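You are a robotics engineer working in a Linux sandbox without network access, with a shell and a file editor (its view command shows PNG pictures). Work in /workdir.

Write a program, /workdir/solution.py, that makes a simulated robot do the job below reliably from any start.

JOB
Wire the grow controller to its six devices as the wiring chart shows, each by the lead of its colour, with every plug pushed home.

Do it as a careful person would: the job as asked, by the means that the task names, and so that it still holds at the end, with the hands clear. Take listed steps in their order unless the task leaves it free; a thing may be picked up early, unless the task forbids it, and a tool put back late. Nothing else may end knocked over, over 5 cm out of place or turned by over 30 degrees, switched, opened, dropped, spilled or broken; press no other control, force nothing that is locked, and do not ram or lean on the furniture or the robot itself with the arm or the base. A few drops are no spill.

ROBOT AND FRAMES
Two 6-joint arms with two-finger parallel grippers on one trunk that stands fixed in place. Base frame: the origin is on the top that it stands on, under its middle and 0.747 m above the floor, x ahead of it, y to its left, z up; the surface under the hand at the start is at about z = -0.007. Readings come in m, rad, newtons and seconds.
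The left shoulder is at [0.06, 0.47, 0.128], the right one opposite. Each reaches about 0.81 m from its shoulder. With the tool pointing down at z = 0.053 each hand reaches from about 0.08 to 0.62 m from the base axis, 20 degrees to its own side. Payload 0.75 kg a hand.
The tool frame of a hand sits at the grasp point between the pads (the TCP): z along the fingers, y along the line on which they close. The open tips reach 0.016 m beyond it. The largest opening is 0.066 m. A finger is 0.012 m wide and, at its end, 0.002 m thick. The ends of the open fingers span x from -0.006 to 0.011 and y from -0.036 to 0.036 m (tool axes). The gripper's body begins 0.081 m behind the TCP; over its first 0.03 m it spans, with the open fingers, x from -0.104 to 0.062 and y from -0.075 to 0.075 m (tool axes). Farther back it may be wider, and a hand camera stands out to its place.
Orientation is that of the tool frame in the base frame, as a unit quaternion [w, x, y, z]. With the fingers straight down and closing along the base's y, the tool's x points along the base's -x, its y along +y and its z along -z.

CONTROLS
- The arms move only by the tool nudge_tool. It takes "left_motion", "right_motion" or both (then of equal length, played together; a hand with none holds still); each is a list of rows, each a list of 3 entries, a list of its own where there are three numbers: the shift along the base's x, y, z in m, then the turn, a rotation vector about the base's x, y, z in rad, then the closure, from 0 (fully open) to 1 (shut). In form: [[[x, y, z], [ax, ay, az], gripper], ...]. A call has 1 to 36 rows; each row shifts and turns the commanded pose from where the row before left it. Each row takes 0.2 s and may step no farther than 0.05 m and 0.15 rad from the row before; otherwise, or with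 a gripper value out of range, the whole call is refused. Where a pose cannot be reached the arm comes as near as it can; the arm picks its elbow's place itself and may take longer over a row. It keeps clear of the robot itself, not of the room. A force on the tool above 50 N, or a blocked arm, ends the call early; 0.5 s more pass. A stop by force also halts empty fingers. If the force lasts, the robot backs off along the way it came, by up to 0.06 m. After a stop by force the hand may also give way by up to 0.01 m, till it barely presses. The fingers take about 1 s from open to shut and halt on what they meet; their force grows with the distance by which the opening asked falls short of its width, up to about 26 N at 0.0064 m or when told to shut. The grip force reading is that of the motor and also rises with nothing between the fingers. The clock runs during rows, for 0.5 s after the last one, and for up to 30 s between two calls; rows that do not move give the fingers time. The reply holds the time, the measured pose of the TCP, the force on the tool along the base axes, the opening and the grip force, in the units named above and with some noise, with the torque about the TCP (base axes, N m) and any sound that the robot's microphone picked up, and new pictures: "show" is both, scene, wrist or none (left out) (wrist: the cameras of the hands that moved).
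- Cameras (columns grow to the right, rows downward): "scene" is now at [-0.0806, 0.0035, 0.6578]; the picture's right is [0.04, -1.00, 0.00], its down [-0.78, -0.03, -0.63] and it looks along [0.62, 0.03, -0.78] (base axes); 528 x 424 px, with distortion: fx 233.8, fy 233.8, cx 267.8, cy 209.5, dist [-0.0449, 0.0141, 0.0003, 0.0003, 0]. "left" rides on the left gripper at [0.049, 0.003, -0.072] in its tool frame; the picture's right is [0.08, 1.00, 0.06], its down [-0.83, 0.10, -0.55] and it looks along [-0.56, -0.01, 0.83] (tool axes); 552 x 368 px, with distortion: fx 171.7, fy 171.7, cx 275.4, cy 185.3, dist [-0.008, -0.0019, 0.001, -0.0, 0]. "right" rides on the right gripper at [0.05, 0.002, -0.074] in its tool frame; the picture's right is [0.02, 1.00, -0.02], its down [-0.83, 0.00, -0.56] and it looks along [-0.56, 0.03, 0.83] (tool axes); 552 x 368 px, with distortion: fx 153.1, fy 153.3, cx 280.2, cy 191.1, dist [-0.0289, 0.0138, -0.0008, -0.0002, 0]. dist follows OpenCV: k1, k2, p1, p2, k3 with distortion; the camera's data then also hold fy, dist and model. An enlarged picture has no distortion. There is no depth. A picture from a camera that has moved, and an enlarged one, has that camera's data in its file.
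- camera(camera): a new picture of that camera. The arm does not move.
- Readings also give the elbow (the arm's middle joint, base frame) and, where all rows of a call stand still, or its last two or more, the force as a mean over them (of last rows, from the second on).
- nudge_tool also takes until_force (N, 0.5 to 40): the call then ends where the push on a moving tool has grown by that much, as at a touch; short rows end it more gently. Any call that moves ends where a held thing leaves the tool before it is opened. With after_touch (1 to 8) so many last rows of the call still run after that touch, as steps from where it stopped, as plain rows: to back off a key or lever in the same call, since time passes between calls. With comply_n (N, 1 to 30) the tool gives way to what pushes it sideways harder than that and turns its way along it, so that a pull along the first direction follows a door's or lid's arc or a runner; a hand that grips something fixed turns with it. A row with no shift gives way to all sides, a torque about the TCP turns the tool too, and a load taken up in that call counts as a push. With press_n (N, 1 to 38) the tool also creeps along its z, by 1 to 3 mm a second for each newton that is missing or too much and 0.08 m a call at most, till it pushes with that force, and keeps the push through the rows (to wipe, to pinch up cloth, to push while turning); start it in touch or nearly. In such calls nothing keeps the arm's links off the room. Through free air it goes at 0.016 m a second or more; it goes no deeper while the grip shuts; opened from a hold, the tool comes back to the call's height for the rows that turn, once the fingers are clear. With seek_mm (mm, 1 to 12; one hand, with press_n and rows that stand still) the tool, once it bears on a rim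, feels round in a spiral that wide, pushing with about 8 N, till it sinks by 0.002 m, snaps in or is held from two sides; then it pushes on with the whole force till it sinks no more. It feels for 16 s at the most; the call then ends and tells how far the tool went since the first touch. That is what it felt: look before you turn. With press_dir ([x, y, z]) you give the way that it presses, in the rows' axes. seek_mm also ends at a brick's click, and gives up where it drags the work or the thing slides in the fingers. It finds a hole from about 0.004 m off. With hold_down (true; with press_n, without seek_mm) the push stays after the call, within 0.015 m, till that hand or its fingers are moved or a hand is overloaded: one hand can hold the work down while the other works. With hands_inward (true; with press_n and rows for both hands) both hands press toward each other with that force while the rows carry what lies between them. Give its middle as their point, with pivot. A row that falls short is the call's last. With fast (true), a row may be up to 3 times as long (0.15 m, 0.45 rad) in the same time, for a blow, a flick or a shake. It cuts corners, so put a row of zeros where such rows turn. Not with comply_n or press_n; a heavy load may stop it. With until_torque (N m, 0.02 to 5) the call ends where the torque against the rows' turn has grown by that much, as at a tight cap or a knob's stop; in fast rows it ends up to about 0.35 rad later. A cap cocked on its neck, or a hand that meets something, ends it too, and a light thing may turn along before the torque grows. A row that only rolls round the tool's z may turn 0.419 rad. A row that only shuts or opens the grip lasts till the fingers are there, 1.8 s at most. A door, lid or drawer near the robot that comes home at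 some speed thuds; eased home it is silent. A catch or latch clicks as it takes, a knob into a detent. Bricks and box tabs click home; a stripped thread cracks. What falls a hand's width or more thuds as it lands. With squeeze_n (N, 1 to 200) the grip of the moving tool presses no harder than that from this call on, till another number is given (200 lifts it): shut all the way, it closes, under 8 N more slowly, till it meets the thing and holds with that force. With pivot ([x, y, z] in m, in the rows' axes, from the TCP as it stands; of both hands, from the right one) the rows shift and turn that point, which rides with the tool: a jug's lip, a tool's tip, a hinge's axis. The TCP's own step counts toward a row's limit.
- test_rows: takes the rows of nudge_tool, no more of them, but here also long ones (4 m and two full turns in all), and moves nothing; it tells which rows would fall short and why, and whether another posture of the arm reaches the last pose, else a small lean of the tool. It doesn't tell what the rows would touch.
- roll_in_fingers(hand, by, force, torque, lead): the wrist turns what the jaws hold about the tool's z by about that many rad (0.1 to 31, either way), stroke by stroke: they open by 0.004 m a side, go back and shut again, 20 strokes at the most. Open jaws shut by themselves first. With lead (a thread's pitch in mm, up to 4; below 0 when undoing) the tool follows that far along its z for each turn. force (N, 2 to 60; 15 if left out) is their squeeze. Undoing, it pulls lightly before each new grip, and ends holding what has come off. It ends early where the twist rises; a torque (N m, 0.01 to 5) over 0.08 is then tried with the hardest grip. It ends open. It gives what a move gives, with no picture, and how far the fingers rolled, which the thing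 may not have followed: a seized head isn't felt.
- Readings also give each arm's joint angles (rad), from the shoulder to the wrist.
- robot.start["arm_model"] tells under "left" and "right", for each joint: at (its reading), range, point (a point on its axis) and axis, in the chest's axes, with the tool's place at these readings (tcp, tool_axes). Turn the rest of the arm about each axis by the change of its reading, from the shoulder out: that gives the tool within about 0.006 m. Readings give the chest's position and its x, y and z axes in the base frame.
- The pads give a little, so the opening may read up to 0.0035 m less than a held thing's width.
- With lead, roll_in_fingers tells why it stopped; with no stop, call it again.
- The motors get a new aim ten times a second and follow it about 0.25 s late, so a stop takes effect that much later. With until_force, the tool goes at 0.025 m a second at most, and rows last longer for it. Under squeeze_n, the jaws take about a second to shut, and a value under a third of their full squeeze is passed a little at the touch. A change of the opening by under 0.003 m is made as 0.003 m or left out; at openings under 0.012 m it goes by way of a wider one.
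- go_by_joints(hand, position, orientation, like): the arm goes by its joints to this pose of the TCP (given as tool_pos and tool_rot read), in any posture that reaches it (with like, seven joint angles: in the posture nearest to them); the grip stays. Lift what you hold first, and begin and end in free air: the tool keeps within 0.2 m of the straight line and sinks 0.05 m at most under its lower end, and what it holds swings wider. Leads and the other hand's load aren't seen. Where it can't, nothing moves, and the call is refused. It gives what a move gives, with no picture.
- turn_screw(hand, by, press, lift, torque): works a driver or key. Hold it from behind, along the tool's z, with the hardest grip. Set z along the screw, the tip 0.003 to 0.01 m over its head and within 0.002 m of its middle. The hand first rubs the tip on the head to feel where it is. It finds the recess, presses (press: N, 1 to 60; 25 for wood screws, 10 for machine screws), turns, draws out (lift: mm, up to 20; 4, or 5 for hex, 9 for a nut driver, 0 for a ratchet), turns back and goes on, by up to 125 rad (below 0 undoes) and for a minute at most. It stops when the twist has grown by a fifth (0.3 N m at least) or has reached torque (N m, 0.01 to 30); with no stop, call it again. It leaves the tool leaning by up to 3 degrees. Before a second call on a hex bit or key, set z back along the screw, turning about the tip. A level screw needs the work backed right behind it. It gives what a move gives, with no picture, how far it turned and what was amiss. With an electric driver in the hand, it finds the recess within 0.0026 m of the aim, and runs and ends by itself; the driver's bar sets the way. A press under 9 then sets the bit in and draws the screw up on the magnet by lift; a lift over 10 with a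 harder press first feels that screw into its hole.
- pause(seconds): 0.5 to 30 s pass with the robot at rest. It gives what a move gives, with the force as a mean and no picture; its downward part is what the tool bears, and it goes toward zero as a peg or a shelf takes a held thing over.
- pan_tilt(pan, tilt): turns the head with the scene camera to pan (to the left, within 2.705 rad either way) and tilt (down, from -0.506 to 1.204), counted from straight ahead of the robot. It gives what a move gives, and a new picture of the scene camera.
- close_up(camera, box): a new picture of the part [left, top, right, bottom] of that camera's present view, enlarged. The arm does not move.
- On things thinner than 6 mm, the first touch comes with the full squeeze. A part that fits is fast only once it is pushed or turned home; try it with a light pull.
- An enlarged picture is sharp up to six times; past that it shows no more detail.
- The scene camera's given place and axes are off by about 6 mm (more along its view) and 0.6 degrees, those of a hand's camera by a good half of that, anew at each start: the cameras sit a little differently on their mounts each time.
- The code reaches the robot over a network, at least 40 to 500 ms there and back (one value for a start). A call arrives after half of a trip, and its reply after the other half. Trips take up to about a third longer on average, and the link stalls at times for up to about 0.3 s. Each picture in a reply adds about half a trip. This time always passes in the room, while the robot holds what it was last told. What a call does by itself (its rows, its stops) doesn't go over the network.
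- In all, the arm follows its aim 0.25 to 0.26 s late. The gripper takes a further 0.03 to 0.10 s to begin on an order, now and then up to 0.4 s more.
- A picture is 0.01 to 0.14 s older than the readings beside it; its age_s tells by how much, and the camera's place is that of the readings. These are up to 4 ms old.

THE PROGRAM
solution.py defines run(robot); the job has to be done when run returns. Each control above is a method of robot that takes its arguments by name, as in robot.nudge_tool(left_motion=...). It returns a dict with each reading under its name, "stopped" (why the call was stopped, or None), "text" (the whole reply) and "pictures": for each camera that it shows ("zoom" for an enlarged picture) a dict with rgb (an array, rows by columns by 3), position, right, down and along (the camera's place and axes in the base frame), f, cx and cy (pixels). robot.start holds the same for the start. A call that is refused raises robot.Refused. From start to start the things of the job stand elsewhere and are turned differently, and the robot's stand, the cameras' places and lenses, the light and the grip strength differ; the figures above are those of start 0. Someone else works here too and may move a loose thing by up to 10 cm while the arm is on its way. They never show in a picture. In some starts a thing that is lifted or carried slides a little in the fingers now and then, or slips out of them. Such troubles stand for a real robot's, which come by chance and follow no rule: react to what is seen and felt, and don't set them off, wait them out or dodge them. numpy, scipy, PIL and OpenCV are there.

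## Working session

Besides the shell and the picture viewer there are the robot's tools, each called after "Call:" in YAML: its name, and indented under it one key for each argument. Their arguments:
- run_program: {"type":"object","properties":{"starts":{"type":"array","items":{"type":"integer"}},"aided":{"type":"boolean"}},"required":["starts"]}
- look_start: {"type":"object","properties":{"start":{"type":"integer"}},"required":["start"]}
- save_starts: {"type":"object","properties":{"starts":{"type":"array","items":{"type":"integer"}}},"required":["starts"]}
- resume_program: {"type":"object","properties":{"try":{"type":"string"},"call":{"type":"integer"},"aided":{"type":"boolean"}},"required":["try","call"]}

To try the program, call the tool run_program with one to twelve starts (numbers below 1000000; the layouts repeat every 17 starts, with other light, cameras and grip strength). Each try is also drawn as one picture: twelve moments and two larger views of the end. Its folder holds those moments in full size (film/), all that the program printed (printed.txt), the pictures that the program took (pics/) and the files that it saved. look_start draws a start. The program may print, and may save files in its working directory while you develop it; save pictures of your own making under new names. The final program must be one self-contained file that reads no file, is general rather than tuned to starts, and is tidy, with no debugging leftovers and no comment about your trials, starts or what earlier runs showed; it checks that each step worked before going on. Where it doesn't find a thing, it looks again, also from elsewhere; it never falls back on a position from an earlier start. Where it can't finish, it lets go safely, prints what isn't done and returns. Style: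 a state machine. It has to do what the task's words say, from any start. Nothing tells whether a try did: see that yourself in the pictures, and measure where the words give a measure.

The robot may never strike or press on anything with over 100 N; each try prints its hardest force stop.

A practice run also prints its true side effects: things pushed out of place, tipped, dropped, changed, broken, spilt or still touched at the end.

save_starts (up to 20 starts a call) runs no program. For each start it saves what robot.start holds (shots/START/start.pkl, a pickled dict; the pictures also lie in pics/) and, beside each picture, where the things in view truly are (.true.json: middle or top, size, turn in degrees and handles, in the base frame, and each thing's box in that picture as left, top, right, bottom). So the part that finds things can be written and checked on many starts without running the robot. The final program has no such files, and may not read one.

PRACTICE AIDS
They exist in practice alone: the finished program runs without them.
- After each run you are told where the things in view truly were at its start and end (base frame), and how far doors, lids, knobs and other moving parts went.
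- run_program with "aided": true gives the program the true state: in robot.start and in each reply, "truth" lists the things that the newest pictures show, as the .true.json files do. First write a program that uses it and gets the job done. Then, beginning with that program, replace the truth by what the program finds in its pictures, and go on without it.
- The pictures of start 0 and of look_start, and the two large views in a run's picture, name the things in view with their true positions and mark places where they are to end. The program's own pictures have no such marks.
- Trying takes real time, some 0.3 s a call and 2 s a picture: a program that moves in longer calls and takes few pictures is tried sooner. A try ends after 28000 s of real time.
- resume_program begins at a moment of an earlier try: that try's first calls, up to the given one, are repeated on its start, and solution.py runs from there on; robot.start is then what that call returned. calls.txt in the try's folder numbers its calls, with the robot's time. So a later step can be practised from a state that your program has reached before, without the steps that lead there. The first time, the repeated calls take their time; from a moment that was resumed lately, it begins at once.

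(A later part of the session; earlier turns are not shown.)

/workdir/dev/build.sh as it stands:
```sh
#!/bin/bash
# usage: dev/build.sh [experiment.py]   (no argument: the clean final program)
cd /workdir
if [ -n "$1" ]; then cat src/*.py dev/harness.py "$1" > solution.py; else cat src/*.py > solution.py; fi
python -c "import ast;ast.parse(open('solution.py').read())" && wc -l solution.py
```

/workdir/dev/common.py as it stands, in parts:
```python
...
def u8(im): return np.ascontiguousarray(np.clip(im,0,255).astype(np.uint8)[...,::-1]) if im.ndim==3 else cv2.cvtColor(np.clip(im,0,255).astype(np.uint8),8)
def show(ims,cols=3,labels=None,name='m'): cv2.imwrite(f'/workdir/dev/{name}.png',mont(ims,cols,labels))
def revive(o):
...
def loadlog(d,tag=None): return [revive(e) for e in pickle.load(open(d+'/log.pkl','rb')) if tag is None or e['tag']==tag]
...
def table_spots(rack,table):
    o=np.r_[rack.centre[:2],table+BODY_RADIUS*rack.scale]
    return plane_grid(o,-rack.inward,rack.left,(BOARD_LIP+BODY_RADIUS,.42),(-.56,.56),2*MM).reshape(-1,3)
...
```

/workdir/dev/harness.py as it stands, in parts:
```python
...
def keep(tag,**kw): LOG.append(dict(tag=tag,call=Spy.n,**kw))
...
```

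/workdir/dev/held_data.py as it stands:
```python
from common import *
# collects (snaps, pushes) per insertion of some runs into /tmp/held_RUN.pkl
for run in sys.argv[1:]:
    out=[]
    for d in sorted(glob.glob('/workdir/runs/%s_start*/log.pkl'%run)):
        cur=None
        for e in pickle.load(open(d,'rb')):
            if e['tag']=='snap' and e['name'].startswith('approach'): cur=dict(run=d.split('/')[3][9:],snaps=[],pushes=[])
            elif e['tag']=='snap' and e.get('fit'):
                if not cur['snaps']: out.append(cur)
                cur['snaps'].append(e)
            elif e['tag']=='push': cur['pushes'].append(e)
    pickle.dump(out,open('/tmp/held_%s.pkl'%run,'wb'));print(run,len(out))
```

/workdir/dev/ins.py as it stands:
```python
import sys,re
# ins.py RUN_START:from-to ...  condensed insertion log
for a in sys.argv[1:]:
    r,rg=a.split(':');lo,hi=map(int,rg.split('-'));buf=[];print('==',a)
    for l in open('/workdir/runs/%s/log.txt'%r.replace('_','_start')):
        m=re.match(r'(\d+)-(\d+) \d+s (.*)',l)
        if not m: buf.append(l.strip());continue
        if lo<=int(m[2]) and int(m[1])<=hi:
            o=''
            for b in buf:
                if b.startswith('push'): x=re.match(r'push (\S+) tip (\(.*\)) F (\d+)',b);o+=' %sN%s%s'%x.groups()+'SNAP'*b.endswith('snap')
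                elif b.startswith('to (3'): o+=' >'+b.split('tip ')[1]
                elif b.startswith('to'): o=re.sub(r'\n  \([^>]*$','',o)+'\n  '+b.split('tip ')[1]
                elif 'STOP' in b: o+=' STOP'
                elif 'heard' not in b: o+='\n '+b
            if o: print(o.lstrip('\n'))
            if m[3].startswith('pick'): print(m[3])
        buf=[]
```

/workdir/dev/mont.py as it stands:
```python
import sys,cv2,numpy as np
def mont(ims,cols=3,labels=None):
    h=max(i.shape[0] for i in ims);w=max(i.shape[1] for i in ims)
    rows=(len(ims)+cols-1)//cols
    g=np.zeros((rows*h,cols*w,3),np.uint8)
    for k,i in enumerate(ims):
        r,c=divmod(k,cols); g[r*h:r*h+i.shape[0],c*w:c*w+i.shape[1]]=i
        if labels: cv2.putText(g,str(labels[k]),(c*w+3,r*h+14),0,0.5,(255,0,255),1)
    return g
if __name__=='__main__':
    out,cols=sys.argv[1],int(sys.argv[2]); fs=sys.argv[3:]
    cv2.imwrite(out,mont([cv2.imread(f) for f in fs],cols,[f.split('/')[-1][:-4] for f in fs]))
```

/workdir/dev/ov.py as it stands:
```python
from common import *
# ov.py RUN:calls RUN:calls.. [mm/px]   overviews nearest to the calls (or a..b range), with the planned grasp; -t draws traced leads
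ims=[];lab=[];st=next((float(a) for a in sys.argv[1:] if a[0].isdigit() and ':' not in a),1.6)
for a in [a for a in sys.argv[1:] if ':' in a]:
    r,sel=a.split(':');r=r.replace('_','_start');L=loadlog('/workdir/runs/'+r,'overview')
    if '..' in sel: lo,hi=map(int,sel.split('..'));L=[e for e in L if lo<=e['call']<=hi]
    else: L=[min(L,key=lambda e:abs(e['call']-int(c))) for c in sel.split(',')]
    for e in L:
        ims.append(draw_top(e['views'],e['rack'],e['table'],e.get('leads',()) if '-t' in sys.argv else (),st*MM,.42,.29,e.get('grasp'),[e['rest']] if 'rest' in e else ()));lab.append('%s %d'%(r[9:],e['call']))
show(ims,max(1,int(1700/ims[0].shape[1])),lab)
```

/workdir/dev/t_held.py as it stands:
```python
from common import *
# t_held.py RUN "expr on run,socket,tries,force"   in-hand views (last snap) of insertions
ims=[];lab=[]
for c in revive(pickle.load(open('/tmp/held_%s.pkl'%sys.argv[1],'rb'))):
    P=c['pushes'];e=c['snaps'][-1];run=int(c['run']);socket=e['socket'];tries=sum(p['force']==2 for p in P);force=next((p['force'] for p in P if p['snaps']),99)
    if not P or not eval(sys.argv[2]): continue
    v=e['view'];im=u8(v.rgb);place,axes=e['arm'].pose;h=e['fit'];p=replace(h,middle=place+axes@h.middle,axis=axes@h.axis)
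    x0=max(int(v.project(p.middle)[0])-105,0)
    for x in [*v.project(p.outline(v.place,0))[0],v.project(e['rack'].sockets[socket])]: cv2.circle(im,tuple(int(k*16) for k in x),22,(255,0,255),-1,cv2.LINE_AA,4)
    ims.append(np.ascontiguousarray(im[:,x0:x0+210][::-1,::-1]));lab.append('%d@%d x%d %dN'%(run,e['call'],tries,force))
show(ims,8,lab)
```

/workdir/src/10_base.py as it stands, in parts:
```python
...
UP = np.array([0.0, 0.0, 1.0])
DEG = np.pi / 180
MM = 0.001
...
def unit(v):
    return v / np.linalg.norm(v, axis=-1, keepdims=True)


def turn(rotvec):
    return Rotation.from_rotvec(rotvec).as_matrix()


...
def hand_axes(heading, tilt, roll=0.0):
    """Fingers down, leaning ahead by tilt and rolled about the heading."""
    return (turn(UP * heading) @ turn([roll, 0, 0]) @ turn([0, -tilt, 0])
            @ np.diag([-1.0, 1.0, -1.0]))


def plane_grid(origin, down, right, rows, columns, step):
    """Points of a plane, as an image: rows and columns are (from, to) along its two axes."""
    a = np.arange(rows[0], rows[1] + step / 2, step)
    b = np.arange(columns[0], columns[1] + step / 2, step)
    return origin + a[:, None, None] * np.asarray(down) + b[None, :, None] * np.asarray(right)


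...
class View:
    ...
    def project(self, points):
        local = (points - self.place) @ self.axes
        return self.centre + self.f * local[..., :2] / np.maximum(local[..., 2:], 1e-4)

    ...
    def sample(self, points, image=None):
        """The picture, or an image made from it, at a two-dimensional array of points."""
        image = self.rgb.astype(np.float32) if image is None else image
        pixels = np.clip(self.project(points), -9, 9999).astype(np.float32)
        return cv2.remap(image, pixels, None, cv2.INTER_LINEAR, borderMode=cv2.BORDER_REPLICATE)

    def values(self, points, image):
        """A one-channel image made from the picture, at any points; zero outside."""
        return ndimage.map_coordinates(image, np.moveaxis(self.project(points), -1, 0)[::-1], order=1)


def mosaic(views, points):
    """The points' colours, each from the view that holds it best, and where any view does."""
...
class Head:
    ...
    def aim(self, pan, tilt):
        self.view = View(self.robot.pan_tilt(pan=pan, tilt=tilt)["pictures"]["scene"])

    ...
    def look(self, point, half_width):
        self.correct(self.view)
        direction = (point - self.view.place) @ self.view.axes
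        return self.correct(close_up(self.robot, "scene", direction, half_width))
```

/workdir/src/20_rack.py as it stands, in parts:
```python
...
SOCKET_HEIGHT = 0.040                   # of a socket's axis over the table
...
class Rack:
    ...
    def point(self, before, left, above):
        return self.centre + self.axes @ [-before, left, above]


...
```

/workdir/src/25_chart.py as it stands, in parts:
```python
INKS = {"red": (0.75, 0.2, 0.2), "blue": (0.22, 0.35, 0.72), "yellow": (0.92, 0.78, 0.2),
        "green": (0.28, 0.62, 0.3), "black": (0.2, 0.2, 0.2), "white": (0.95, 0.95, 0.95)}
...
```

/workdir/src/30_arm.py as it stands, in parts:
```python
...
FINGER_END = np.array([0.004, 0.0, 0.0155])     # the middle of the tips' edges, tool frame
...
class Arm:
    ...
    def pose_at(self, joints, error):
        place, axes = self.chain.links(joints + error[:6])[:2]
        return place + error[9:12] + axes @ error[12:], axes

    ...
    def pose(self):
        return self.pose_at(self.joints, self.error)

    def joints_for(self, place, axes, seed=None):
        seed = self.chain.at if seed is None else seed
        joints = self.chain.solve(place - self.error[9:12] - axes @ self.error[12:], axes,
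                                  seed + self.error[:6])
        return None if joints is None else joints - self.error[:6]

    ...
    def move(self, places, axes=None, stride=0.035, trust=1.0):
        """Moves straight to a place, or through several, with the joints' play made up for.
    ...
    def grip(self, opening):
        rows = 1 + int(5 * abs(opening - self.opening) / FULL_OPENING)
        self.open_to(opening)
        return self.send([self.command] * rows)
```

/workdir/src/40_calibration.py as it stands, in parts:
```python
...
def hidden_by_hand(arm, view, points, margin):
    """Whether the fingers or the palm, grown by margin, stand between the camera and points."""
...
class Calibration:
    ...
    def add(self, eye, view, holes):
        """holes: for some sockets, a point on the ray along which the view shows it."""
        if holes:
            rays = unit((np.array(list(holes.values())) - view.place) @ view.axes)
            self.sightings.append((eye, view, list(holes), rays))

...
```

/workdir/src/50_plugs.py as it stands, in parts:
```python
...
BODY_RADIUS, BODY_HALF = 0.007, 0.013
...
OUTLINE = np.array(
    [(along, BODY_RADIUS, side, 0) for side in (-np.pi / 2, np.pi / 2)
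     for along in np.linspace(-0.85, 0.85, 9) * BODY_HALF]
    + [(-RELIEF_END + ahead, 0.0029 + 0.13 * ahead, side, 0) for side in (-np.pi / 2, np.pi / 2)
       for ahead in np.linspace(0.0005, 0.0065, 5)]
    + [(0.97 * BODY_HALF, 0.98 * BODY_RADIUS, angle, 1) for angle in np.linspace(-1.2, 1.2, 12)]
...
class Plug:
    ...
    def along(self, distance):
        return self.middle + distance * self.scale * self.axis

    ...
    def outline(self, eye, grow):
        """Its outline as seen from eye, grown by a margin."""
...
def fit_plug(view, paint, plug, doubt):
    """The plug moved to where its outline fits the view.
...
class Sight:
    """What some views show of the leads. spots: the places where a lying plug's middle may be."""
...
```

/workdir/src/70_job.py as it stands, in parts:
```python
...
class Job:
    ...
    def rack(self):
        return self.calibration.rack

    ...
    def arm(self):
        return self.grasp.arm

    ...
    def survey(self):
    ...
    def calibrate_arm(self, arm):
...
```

```bash
cd /workdir/dev && python - <<'EOF'
from common import *
for d in sorted(glob.glob('/workdir/runs/019_start*/log.pkl')):
    L=pickle.load(open(d,'rb'));out=[];seen=set()
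    for i,e in enumerate(L):
        if e['tag']=='snap' and e['name'].startswith('approach'):
            ms=[k for k in range(i,min(i+9,len(L))) if L[k]['tag']=='move' and L[k]['kw'].get('trust')==0]
            if not ms: continue
            m=L[ms[0]];r=L[ms[0]-1]['r'];s=m['side'];a=revive(e['arm']);p,ax=a.pose_at(m['q'],a.error);w=r[s+'_grip_width']
            low=min((p+ax@(FINGER_END+[x,y,0]))[2] for x in(-.005,.005) for y in(-w/2,w/2))-(e['rack']['centre'][2]-SOCKET_HEIGHT)
            dist=np.linalg.norm((p-a.chain.point[0])[:2]);key=(s,round(dist/.06))
            if key in seen: continue
            seen.add(key);out.append((s,dist,'%s%.0f:%.1f/%.0f/F%.0f'%(s[0].upper(),dist*100,low/MM,m['err'][2],np.linalg.norm(r[s+'_wrist_force']))))
    print(d[23:25],' '.join(o[2] for o in sorted(out)))
EOF
grep -h -m2 STOP ../runs/019_start3[568]/log.txt | cut -c1-110
```

```text
35 L29:2.8/3/F28 L36:2.9/9/F32 L47:2.7/3/F17 L56:2.6/3/F11 R26:1.8/2/F19 R32:2.3/3/F10 R34:2.5/3/F17 R41:2.9/3/F9 R56:3.8/4/F16
36 L25:2.7/3/F25 L29:2.7/9/F47 L53:2.7/9/F22 R30:2.7/3/F14 R43:3.0/3/F16 R57:4.1/4/F10 R58:3.9/4/F14 R63:3.1/3/F10
37 L38:3.3/3/F16 L44:4.4/10/F24 L45:3.5/3/F16 L58:6.5/6/F11 R26:3.3/3/F15 R37:3.7/3/F22 R41:3.8/3/F9 R48:3.7/3/F12 R56:4.3/4/F7
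38 L34:3.7/10/F36 L41:4.2/3/F17 L47:4.5/4/F16 R25:3.2/2/F21
40 L27:1.4/3/F21 L31:1.5/3/F19 L36:1.8/3/F21 L39:1.3/3/F17 L50:2.0/3/F17 L56:2.1/3/F12 R21:1.8/3/F16 R25:1.7/3/F22 R31:2.0/3/F21 R51:1.3/7/F16
41 L38:4.2/3/F21 L44:3.8/10/F26 L46:4.0/3/F9 R20:3.9/3/F15 R24:3.4/3/F27 R28:3.7/3/F14 R36:3.8/3/F11 R42:3.8/3/F14
42 L37:1.5/3/F17 L40:1.6/3/F17 L48:1.1/7/F19 L53:1.4/3/F20 R33:1.8/3/F17 R55:1.6/3/F21
43 L32:3.5/3/F23 L37:3.4/3/F18 L45:3.9/10/F24 L47:3.2/3/F12 L55:3.3/3/F9 L59:3.6/3/F10 R26:3.5/3/F29 R29:3.9/3/F27 R39:3.8/3/F16 R48:4.0/4/F17
44 R17:42.4/42/F9 R22:3.2/3/F24 R27:1.9/2/F13 R33:2.5/9/F33
45 R28:3.7/3/F25 R34:3.5/3/F19 R46:3.8/10/F23
  [61] STOP stopped in row 7 (left hand): the force on the tool passed its limit at 68 N (the readings are fro
  [72] STOP stopped in row 7 (left hand): the force on the tool passed its limit at 66 N (the readings are fro
  [60] STOP stopped in row 1 (left hand): the force on the tool passed its limit at 72 N (the readings are fro
  [72] STOP stopped in row 1 (left hand): the force on the tool passed its limit at 71 N (the readings are fro
  [59] STOP stopped in row 7 (left hand): the force on the tool passed its limit at 60 N (the readings are fro
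  [70] STOP stopped in row 7 (left hand): the force on the tool passed its limit at 60 N (the readings are fro
```

```bash
cd /workdir/dev
grep -A7 '^10[0-9]-107' ../runs/019_start45/log.txt | cut -c1-150; grep -A4 -E '^[0-9]+-393' ../runs/019_start43/log.txt | cut -c1-150;  grep -A6 -E '^[0-9]+-451' ../runs/019_start42/log.txt | cut -c1-150; ls ../runs/019_start45/film; python ov.py 019_45:107,167 019_43:393,408 019_42:443,465 019_44:116,211,282 1.5; python - <<'EOF'
import cv2,glob,numpy as np
f=sorted(glob.glob('/workdir/runs/019_start45/film/*.png'));m=cv2.imread('m.png');i=[cv2.imread(x) for x in (f[8],f[9])];r=np.hstack(i);r=cv2.resize(r,(m.shape[1],r.shape[0]*m.shape[1]//r.shape[1]));cv2.imwrite('m.png',np.vstack([m,r]))
EOF
```

```text
103-107 187s choose>approach R gre0>4 (39 -184) h53 c5.3 DRAW | off -153 open 19 tilt 10 roll 0 sc 0.83 order gre,whi,red,yel,bla,blu
108-109 195s approach>draw moved (0.0 0.0 0.0) sc 0.83
110-114 206s draw>let_go  w2.3
115-115 207s let_go>choose 
  [116] STOP stopped in row 8 (right hand): the force on the tool passed its limit at 57 N (the readings are from after the stop); the commanded pose 
116-116 210s choose>recover TROUBLE the right arm was stopped: stopped in row 8 (right hand): the force on the tool passed its limit at 57 N (the read
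117-116 210s recover>choose 
  [117] STOP stopped in row 2 (right hand): the held thing left the tool; the commanded pose is now the measured one
389-393 613s choose>approach R gre1>11 (30 -189) h-28 c4.4 DRAW | off -66 open 19 tilt -0 roll 0 sc 0.86 order gre,bla
394-395 622s approach>draw moved (0.0 0.0 0.0) sc 0.86
396-400 631s draw>let_go  w2.4
401-401 632s let_go>choose 
  [403] STOP stopped in row 3 (right hand): the force on the tool passed its limit at 50 N (the readings are from after the stop); the commanded pose 
447-451 758s choose>approach L yel0>8 (111 91) h-133 c5.0 DRAW | off 34 open 19 tilt 10 roll 0 sc 0.77 order yel,gre,bla,red
452-453 765s approach>draw moved (0.0 0.0 0.0) sc 0.77
454-458 775s draw>let_go  w2.2
459-459 776s let_go>choose 
  [461] STOP stopped in row 8 (left hand): the force on the tool passed its limit at 50 N (the readings are from after the stop); the commanded pose i
  [461] heard: thud
460-461 780s choose>recover TROUBLE the left arm was stopped: stopped in row 8 (left hand): the force on the tool passed its limit at 50 N (the readin
00_0s.png
01_13s.png
02_34s.png
03_51s.png
04_70s.png
05_94s.png
06_115s.png
07_136s.png
08_168s.png
09_199s.png
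10_235s.png
11_275s.png
```

View /workdir/dev/m.png

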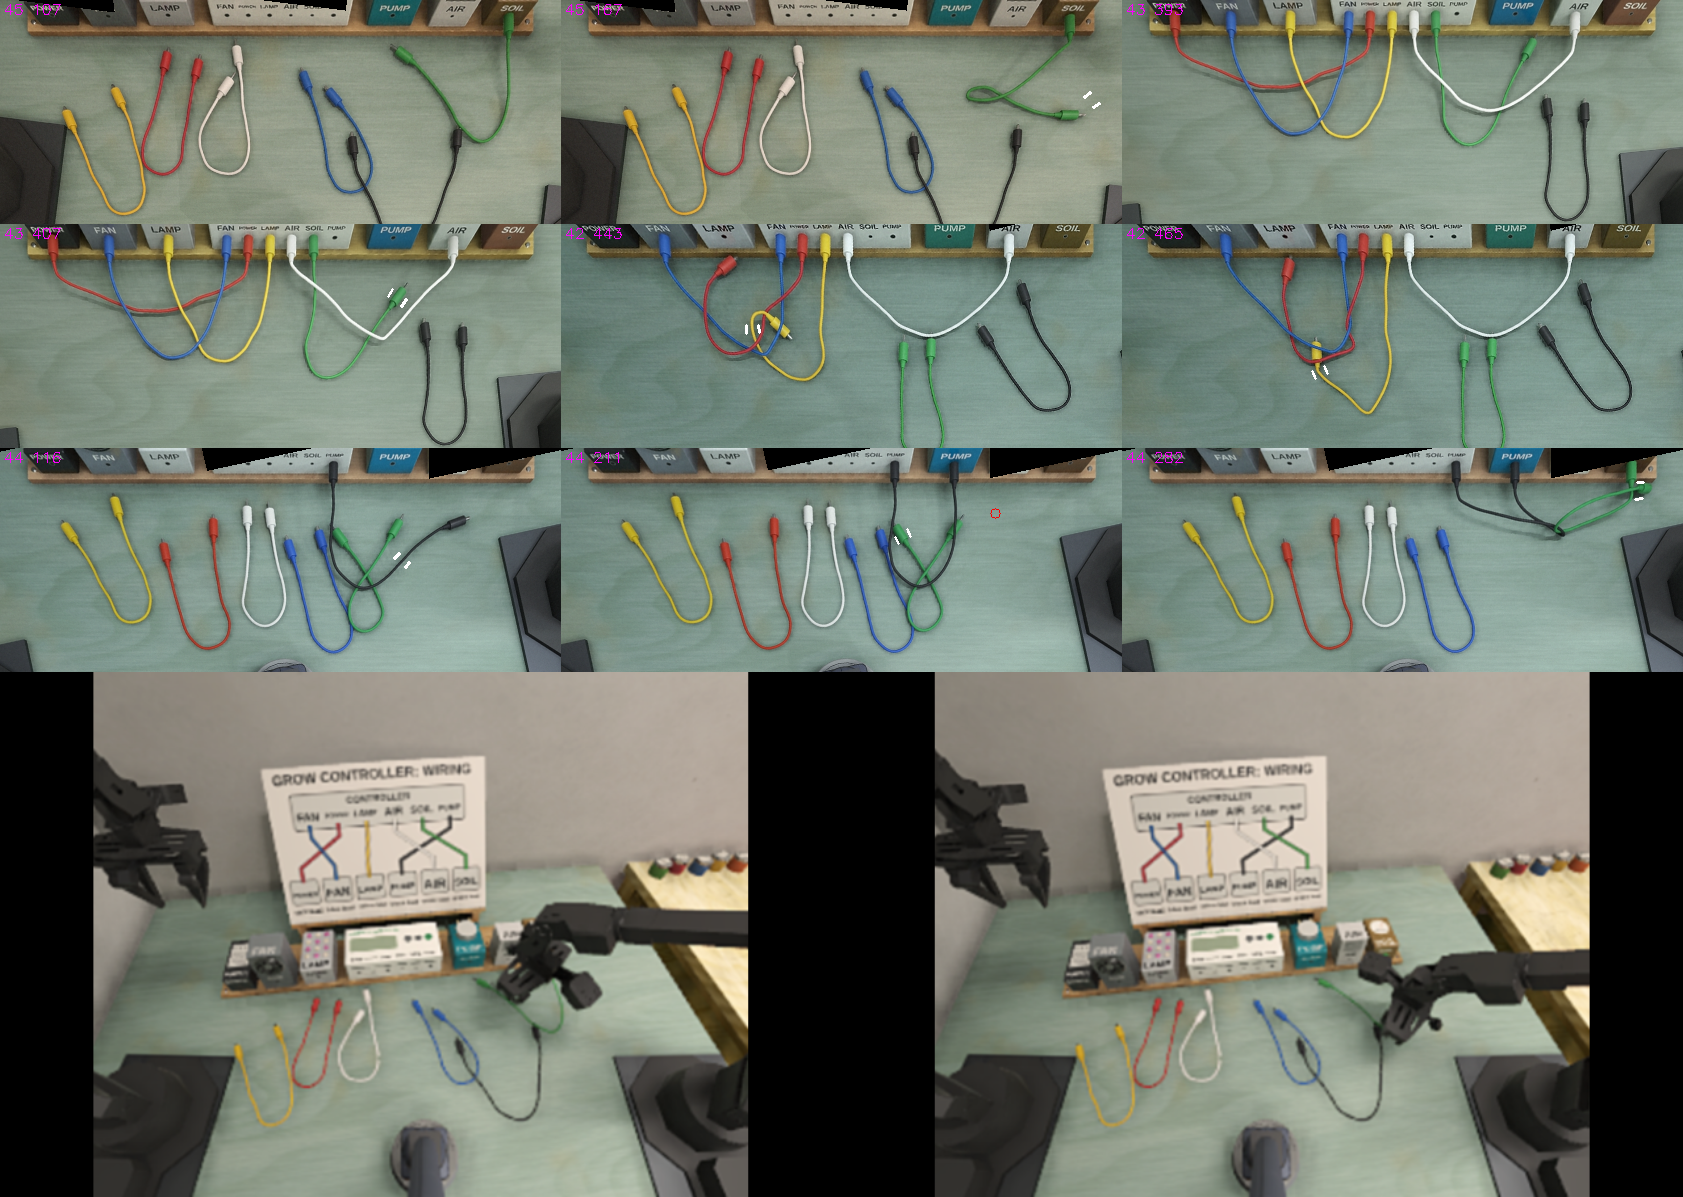

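```bash
cd /workdir && cat > dev/e_hand.py <<'EOF'
VERBOSE=False
def main(robot):
    j=Job(robot);j.survey();arm=j.arms[1];arm.grip(.025)
    keep('rack',rack=j.rack,views=[j.head.look(j.rack.point(0,l,.03),.25) for l in(.25,0,-.25)])
    j.head.aim(-.3,.75)
    for p,h,t,r in [((.24,-.2,.14),h,0,0) for h in(0,45,90,135,-45,-90)]+[((.33,-.15,.22),0,45,0),((.26,-.05,.2),90,45,0),((.26,-.05,.25),80,70,0),((.3,-.15,.2),70,0,-40),((.3,-.15,.2),-110,0,40),((.3,-.15,.2),0,0,50)]:
        try: arm.move(np.array(p),hand_axes(h*DEG,t*DEG,r*DEG))
        except Trouble as e: print(h,t,r,e);continue
        place,axes=arm.pose;keep('hand',pose=arm.pose,view=j.head.look(place-.09*axes[:,2],.55))
EOF
dev/build.sh dev/e_hand.py
```

```text
1648 solution.py
```

Call:
run_program:
  starts: [29]

```text
start 29: the program ran to its end; ended at 75 s after 39 calls; force stops 0; side effects: none; picture: runs/022_start29/film.png
truly, at the start (base frame, m): red lead middle [0.233, 0.055, 0.001]; red plug middle [0.336, 0.073, 0.004], turned -94.0 degrees; red plug middle [0.322, 0.014, 0.004], turned -109.0 degrees; blue lead middle [0.119, -0.069, -0.001]; blue plug middle [0.221, -0.095, 0.004], turned -119.0 degrees; blue plug middle [0.194, -0.124, 0.004], turned -106.0 degrees; yellow lead middle [0.194, 0.233, -0.001]; yellow plug middle [0.296, 0.214, 0.004], turned -92.0 degrees; yellow plug middle [0.23, 0.133, 0.004], turned -175.0 degrees; black lead middle [0.104, -0.281, 0.002]; black plug middle [0.199, -0.315, 0.004], turned -120.0 degrees; black plug middle [0.171, -0.353, 0.004], turned -122.0 degrees; white lead middle [0.218, -0.006, 0.001]; white plug middle [0.32, -0.045, 0.004], turned -119.0 degrees; white plug middle [0.288, -0.061, 0.004],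 turned -107.0 degrees; green lead middle [0.101, -0.256, 0.0]
truly, at the end (base frame, m): red lead middle [0.233, 0.055, 0.001]; red plug middle [0.336, 0.073, 0.004], turned -94.0 degrees; red plug middle [0.322, 0.014, 0.004], turned -109.0 degrees; blue lead middle [0.119, -0.069, -0.001]; blue plug middle [0.221, -0.095, 0.004], turned -119.0 degrees; blue plug middle [0.194, -0.124, 0.004], turned -106.0 degrees; yellow lead middle [0.194, 0.233, -0.001]; yellow plug middle [0.296, 0.214, 0.004], turned -92.0 degrees; yellow plug middle [0.23, 0.133, 0.004], turned -175.0 degrees; black lead middle [0.104, -0.281, 0.002]; black plug middle [0.199, -0.315, 0.004], turned -120.0 degrees; black plug middle [0.171, -0.353, 0.004], turned -122.0 degrees; white lead middle [0.218, -0.006, 0.001]; white plug middle [0.32, -0.045, 0.004], turned -119.0 degrees; white plug middle [0.288, -0.061, 0.004], turned -107.0 degrees; green lead middle [0.101, -0.256, 0.0]
```

```bash
cd /workdir/dev && python - <<'EOF'
from common import *
L=loadlog('/workdir/runs/022_start29','hand');ims=[]
# the most side-on and the most front-on views, rectified to the tool's planes, 20 mm grid
def facing(e,k): p,a=e['pose'];return (unit(e['view'].place-(p-.09*a[:,2]))@a)[k]
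for k,sg in((1,1),(1,-1),(0,1),(0,-1)):
    e=max(L,key=lambda e:sg*facing(e,k));p,a=e['pose'];print(k,sg,round(facing(e,k),2),((e['view'].place-p)@a*1000).round())
    g=plane_grid(p,a[:,2],a[:,1-k],(-.22,.02),(-.14,.14),.00067);im=u8(255*(e['view'].sample(g)/255)**.55)
    for i in range(0,420,30): im[::3,i]=(255,0,255) if i==210 else (0,200,200)
    for i in range(0,358,30): im[i,::3]=(255,0,255) if i==330 else (0,200,200)
    ims.append(im)
e=loadlog('/workdir/runs/022_start29','rack')[0];r=e['rack'];g=plane_grid(r.centre,-UP,-r.left,(-.1,.04),(-.42,.42),.0005);im=u8(mosaic(e['views'],g)[0])
for i in range(0,280,40): im[i,::6]=(255,0,255)
t=np.hstack(ims);w=min(t.shape[1],im.shape[1]);cv2.imwrite('m.png',np.vstack([t[:,:w],im[:,:w]]));print(r.scale)
EOF
```

```text
1 1 0.73 [ 387.  434. -201.]
1 -1 -0.56 [ 172. -319. -529.]
0 1 0.65 [ 387.  434. -201.]
0 -1 -0.74 [-382.  336. -181.]
0.9704309806809074
```

View /workdir/dev/m.png

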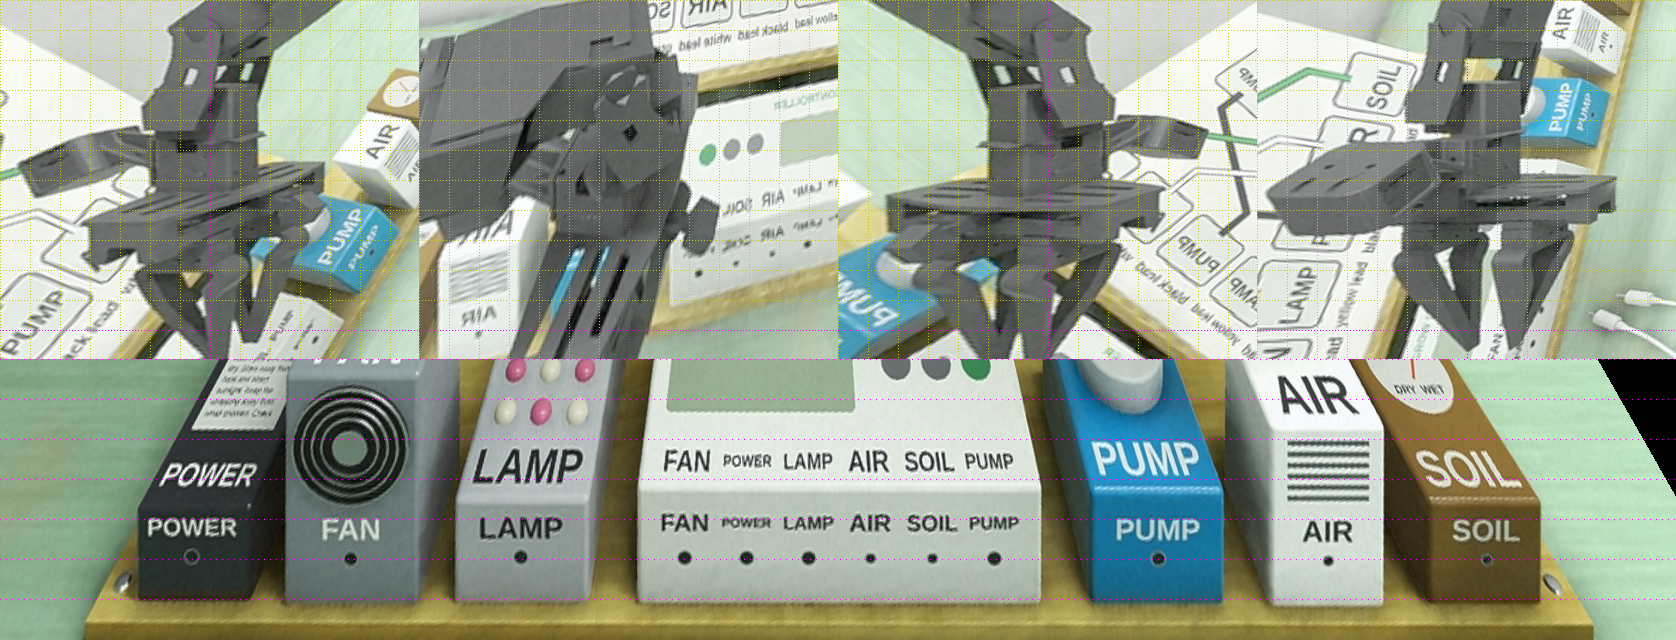

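```bash
cd /workdir && cat > dev/e_hand.py <<'EOF'
VERBOSE=False
def main(robot):
    j=Job(robot);j.survey();arm=j.arms[1];j.calibrate_arm(arm);arm.move(arm.pose[0]+[-.08,-.08,.1]);arm.grip(.024)
    p=np.array([.22,-.0,.25]);ray=unit(p+[-.02,-.07,0]-j.head.view.place);z=np.array([.3,1,0]);z=unit(z-ray*(ray@z));x=np.cross(ray,z);A=np.column_stack([x,np.cross(z,x),z])
    for a in range(-180,180,22):
        ax=A@turn(UP*round(a/22.5)*22.5*DEG)
        if arm.joints_for(p,ax) is None: continue
        KEEP[a]=(arm.joints_for(p,ax)[5],ax)
    for _,ax in sorted(KEEP.values(),key=lambda k:k[0]):
        try: arm.move(p,ax)
        except Trouble as e: print(e);continue
        place,axes=arm.pose;keep('hand',pose=arm.pose,view=j.head.look(place-.07*axes[:,2],.4))
EOF
dev/build.sh dev/e_hand.py
```

```text
1651 solution.py
```

Call:
run_program:
  starts: [29]

```text
start 29: the program ran to its end; ended at 86 s after 65 calls; force stops 0; side effects: none; picture: runs/023_start29/film.png
truly, at the start (base frame, m): red lead middle [0.233, 0.055, 0.001]; red plug middle [0.336, 0.073, 0.004], turned -94.0 degrees; red plug middle [0.322, 0.014, 0.004], turned -109.0 degrees; blue lead middle [0.119, -0.069, -0.001]; blue plug middle [0.221, -0.095, 0.004], turned -119.0 degrees; blue plug middle [0.194, -0.124, 0.004], turned -106.0 degrees; yellow lead middle [0.194, 0.233, -0.001]; yellow plug middle [0.296, 0.214, 0.004], turned -92.0 degrees; yellow plug middle [0.23, 0.133, 0.004], turned -175.0 degrees; black lead middle [0.104, -0.281, 0.002]; black plug middle [0.199, -0.315, 0.004], turned -120.0 degrees; black plug middle [0.171, -0.353, 0.004], turned -122.0 degrees; white lead middle [0.218, -0.006, 0.001]; white plug middle [0.32, -0.045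, 0.004], turned -119.0 degrees; white plug middle [0.288, -0.061, 0.004], turned -107.0 degrees; green lead middle [0.101, -0.256, 0.0]
truly, at the end (base frame, m): red lead middle [0.233, 0.055, 0.001]; red plug middle [0.336, 0.073, 0.004], turned -94.0 degrees; red plug middle [0.322, 0.014, 0.004], turned -109.0 degrees; blue lead middle [0.119, -0.069, -0.001]; blue plug middle [0.221, -0.095, 0.004], turned -119.0 degrees; blue plug middle [0.194, -0.124, 0.004], turned -106.0 degrees; yellow lead middle [0.194, 0.233, -0.001]; yellow plug middle [0.296, 0.214, 0.004], turned -92.0 degrees; yellow plug middle [0.23, 0.133, 0.004], turned -175.0 degrees; black lead middle [0.104, -0.281, 0.002]; black plug middle [0.199, -0.315, 0.004], turned -120.0 degrees; black plug middle [0.171, -0.353, 0.004], turned -122.0 degrees; white lead middle [0.218, -0.006, 0.001]; white plug middle [0.32, -0.045, 0.004], turned -119.0 degrees; white plug middle [0.288, -0.061, 0.004], turned -107.0 degrees; green lead middle [0.101, -0.256, 0.0]
```

```bash
cd /workdir/dev && python - <<'EOF'
from common import *
L=loadlog('/workdir/runs/023_start29','hand');ims=[]
def facing(e,k): p,a=e['pose'];return (unit(e['view'].place-(p-.07*a[:,2]))@a)[k]
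for k,sg in((1,1),(1,-1),(0,1),(0,-1)):
    e=max(L,key=lambda e:sg*facing(e,k));p,a=e['pose'];print(k,sg,round(facing(e,k),2),((e['view'].place-p)@a*1000).round())
    g=plane_grid(p,a[:,2],a[:,1-k],(-.22,.02),(-.14,.14),.002/3);im=u8(255*(e['view'].sample(g)/255)**.55)
    for i in range(0,420,30): im[::3,i]=(255,0,255) if i==210 else (0,200,200)
    for i in range(0,358,30): im[i,::3]=(255,0,255) if i==330 else (0,200,200)
    ims.append(im)
cv2.imwrite('m.png',np.hstack(ims))
EOF
```

```text
1 1 1.0 [ -0. 497. -68.]
1 -1 -1.0 [   1. -497.  -71.]
0 1 1.0 [497.   3. -70.]
0 -1 -1.0 [-496.   -3.  -68.]
```

View /workdir/dev/m.png

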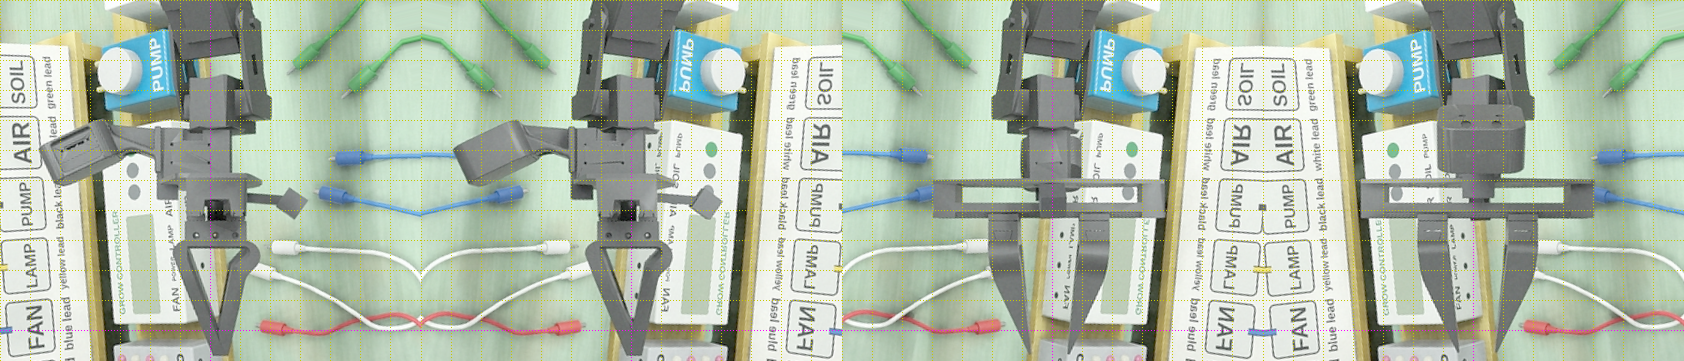

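```bash
cd /workdir/dev
cat > t_fit.py <<'EOF'
from common import *
def data(runs):
    D=[]
    for run in runs:
        for c in revive(pickle.load(open('/tmp/held_%s.pkl'%run,'rb'))):
            P=c['pushes']
            if not P or not P[-1]['snaps'] or max(p['force'] for p in P)>20: continue
            pl,ax=P[-1]['pose'];c['true']=(P[-1]['rack'].sockets[P[-1]['socket']]-pl)@ax;c['frame']=ax.T@P[-1]['rack'].axes;D.append(c)
    return D
def err(c,h): return (h.along(BODY_HALF)-c['true'])@c['frame']/MM
def stats(n,E): E=np.array(E);print(n,'mean',E.mean(0),'sd',E.std(0),'max',np.abs(E-E.mean(0)).max(0))
if __name__=='__main__':
    D=data(['019']);print(len(D))
    stats('prior',[err(c,c['snaps'][0]['held']) for c in D]);stats('fit0',[err(c,c['snaps'][0]['fit']) for c in D]);stats('fit1',[err(c,c['snaps'][-1]['fit']) for c in D])
    for col in INKS: stats(col,[err(c,c['snaps'][-1]['fit']) for c in D if c['snaps'][0]['fit'].colour==col])
    G={}
    for c in D: G.setdefault((c['run'],c['snaps'][0]['arm'].side[0]),[]).append(np.r_[err(c,c['snaps'][0]['held'])[::2],err(c,c['snaps'][-1]['fit'])[::2]])
    print('within-arm sd (prior x z, fit x z)',np.sqrt(sum(((np.array(g)-np.mean(g,0))**2).sum(0) for g in G.values())/sum(len(g)-1 for g in G.values())))
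    print('dtilt sd',np.std([np.arcsin(c['snaps'][0]['fit'].axis[2])-np.arcsin(c['snaps'][1]['fit'].axis[2]) for c in D])/DEG)
EOF
python t_fit.py; python - <<'EOF'
from t_fit import *
D=data(['019']);ims=[]
for c in (D[0],D[7],D[30],D[45]):
    e=c['snaps'][-1];v=e['view'];place,axes=e['arm'].pose;h=e['fit'];p=replace(h,middle=place+axes@h.middle,axis=axes@h.axis);x0,y0=(v.project(p.middle)-[70,150]).astype(int)
    im=cv2.resize(u8(255*(v.rgb[y0:y0+230,x0:x0+140]/255)**.7),None,fx=3,fy=3,interpolation=cv2.INTER_CUBIC)
    for x in v.project(p.outline(v.place,0))[0]: cv2.circle(im,tuple(int(k*16) for k in (x-[x0,y0])*3+1),22,(255,0,255),-1,cv2.LINE_AA,4)
    ims.append(np.ascontiguousarray(im[::-1,::-1]))
show(ims,4)
EOF
```

```text
58
prior mean [0.28 0.06 0.29] sd [1.25 0.29 1.05] max [3.86 0.84 3.98]
fit0 mean [ 1.54  0.01 -0.52] sd [1.19 0.29 0.82] max [3.45 0.7  2.96]
fit1 mean [ 1.82 -0.01 -0.69] sd [1.4 0.3 0.7] max [4.31 0.84 1.73]
red mean [ 1.34  0.1  -0.6 ] sd [0.65 0.23 0.53] max [1.61 0.46 1.15]
blue mean [ 2.01  0.1  -1.12] sd [1.02 0.32 0.54] max [1.61 0.54 1.18]
yellow mean [ 1.38  0.01 -0.86] sd [0.9  0.24 0.45] max [1.91 0.47 0.84]
green mean [ 1.81 -0.14 -0.41] sd [1.69 0.39 0.51] max [3.04 0.82 0.86]
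black mean [ 2.76 -0.09 -0.97] sd [1.72 0.3  0.79] max [3.37 0.76 1.54]
white mean [ 1.48 -0.1  -0.07] sd [1.56 0.13 0.73] max [3.26 0.17 1.12]
within-arm sd (prior x z, fit x z) [1.13 0.87 1.14 0.67]
dtilt sd 1.4439429616731614
```

View /workdir/dev/m.png

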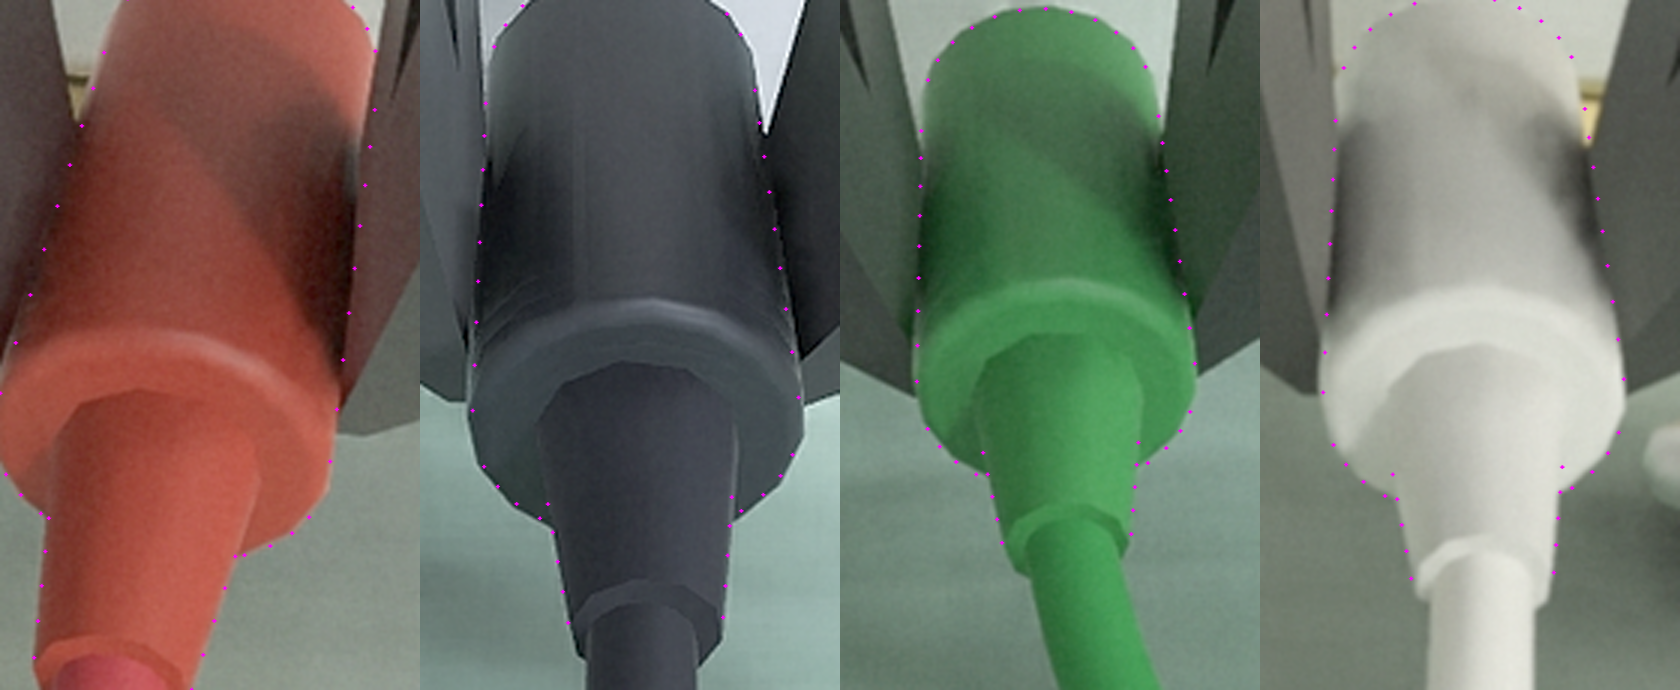

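```bash
cd /workdir/dev && cat > t_fit2.py <<'EOF'
import common
from t_fit import *
D=data(['019'])
for c in D:
    for e in c['snaps']:
        a=e['arm'];v=e['view'];pt=a.pose[0]+a.pose[1]@e['held'].middle;sp=table_spots(e['rack'],e['table']);sp=sp[np.linalg.norm((sp-pt)[:,:2],axis=1)<.1]
        e['paint']=Sight([v],sp[~hidden_by_hand(a,v,sp,2*MM)],e['rack'].scale).parts[0][1][e['held'].colour]
def fit(e,h,doubt):
    place,axes=e['arm'].pose;p=fit_plug(e['view'],e['paint'],replace(h,middle=place+axes@h.middle,axis=axes@h.axis),np.array(doubt)*[MM,MM,MM,1,1]);return replace(p,middle=(p.middle-place)@axes,axis=p.axis@axes)
def trial(n,doubt):
    F=[[fit(e,c['snaps'][0]['held'],doubt) for e in c['snaps']] for c in D];stats(n+' '+str(doubt),[err(c,f[-1]) for c,f in zip(D,F)])
    d=[np.arcsin(f[1].axis[2])-np.arcsin(c['snaps'][0]['held'].axis[2]) for c,f in zip(D,F)]
    print('    tilt-prior %.1f sd %.1f  repeat sd %.1f'%(np.mean(d)/DEG,np.std(d)/DEG,np.std([np.arcsin(f[0].axis[2])-np.arcsin(f[1].axis[2]) for f in F])/DEG))
base=OUTLINE.copy()
trial('base',(2,.5,1.5,.015,.06));trial('base',(1,.3,.4,.01,.03))
o=base.copy();o[:,1]*=.985;o[o[:,3]!=0,0]*=.98;common.OUTLINE=o
trial('slim',(2,.5,1.5,.015,.06));trial('slim',(1,.3,.4,.01,.03));trial('slim',(.6,.3,.25,.01,.02))
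EOF
time python t_fit2.py
```

```text
base (2, 0.5, 1.5, 0.015, 0.06) mean [ 1.51  0.01 -0.54] sd [1.32 0.3  0.6 ] max [4.08 0.75 1.13]
    tilt-prior 0.1 sd 2.2  repeat sd 1.5
base (1, 0.3, 0.4, 0.01, 0.03) mean [ 0.72  0.03 -0.09] sd [1.28 0.29 0.7 ] max [3.93 0.7  1.72]
    tilt-prior 0.7 sd 1.7  repeat sd 0.6
slim (2, 0.5, 1.5, 0.015, 0.06) mean [ 0.61 -0.    0.13] sd [1.28 0.32 0.64] max [3.54 0.78 2.  ]
    tilt-prior -0.2 sd 2.5  repeat sd 1.6
slim (1, 0.3, 0.4, 0.01, 0.03) mean [0.44 0.01 0.3 ] sd [1.3  0.33 0.64] max [3.93 0.75 1.67]
    tilt-prior -0.2 sd 1.8  repeat sd 0.6
slim (0.6, 0.3, 0.25, 0.01, 0.02) mean [0.32 0.01 0.32] sd [1.33 0.34 0.88] max [3.89 0.76 3.73]
    tilt-prior -0.2 sd 1.2  repeat sd 0.5
real	0m47.444s
user	0m46.092s
sys	0m1.296s
```

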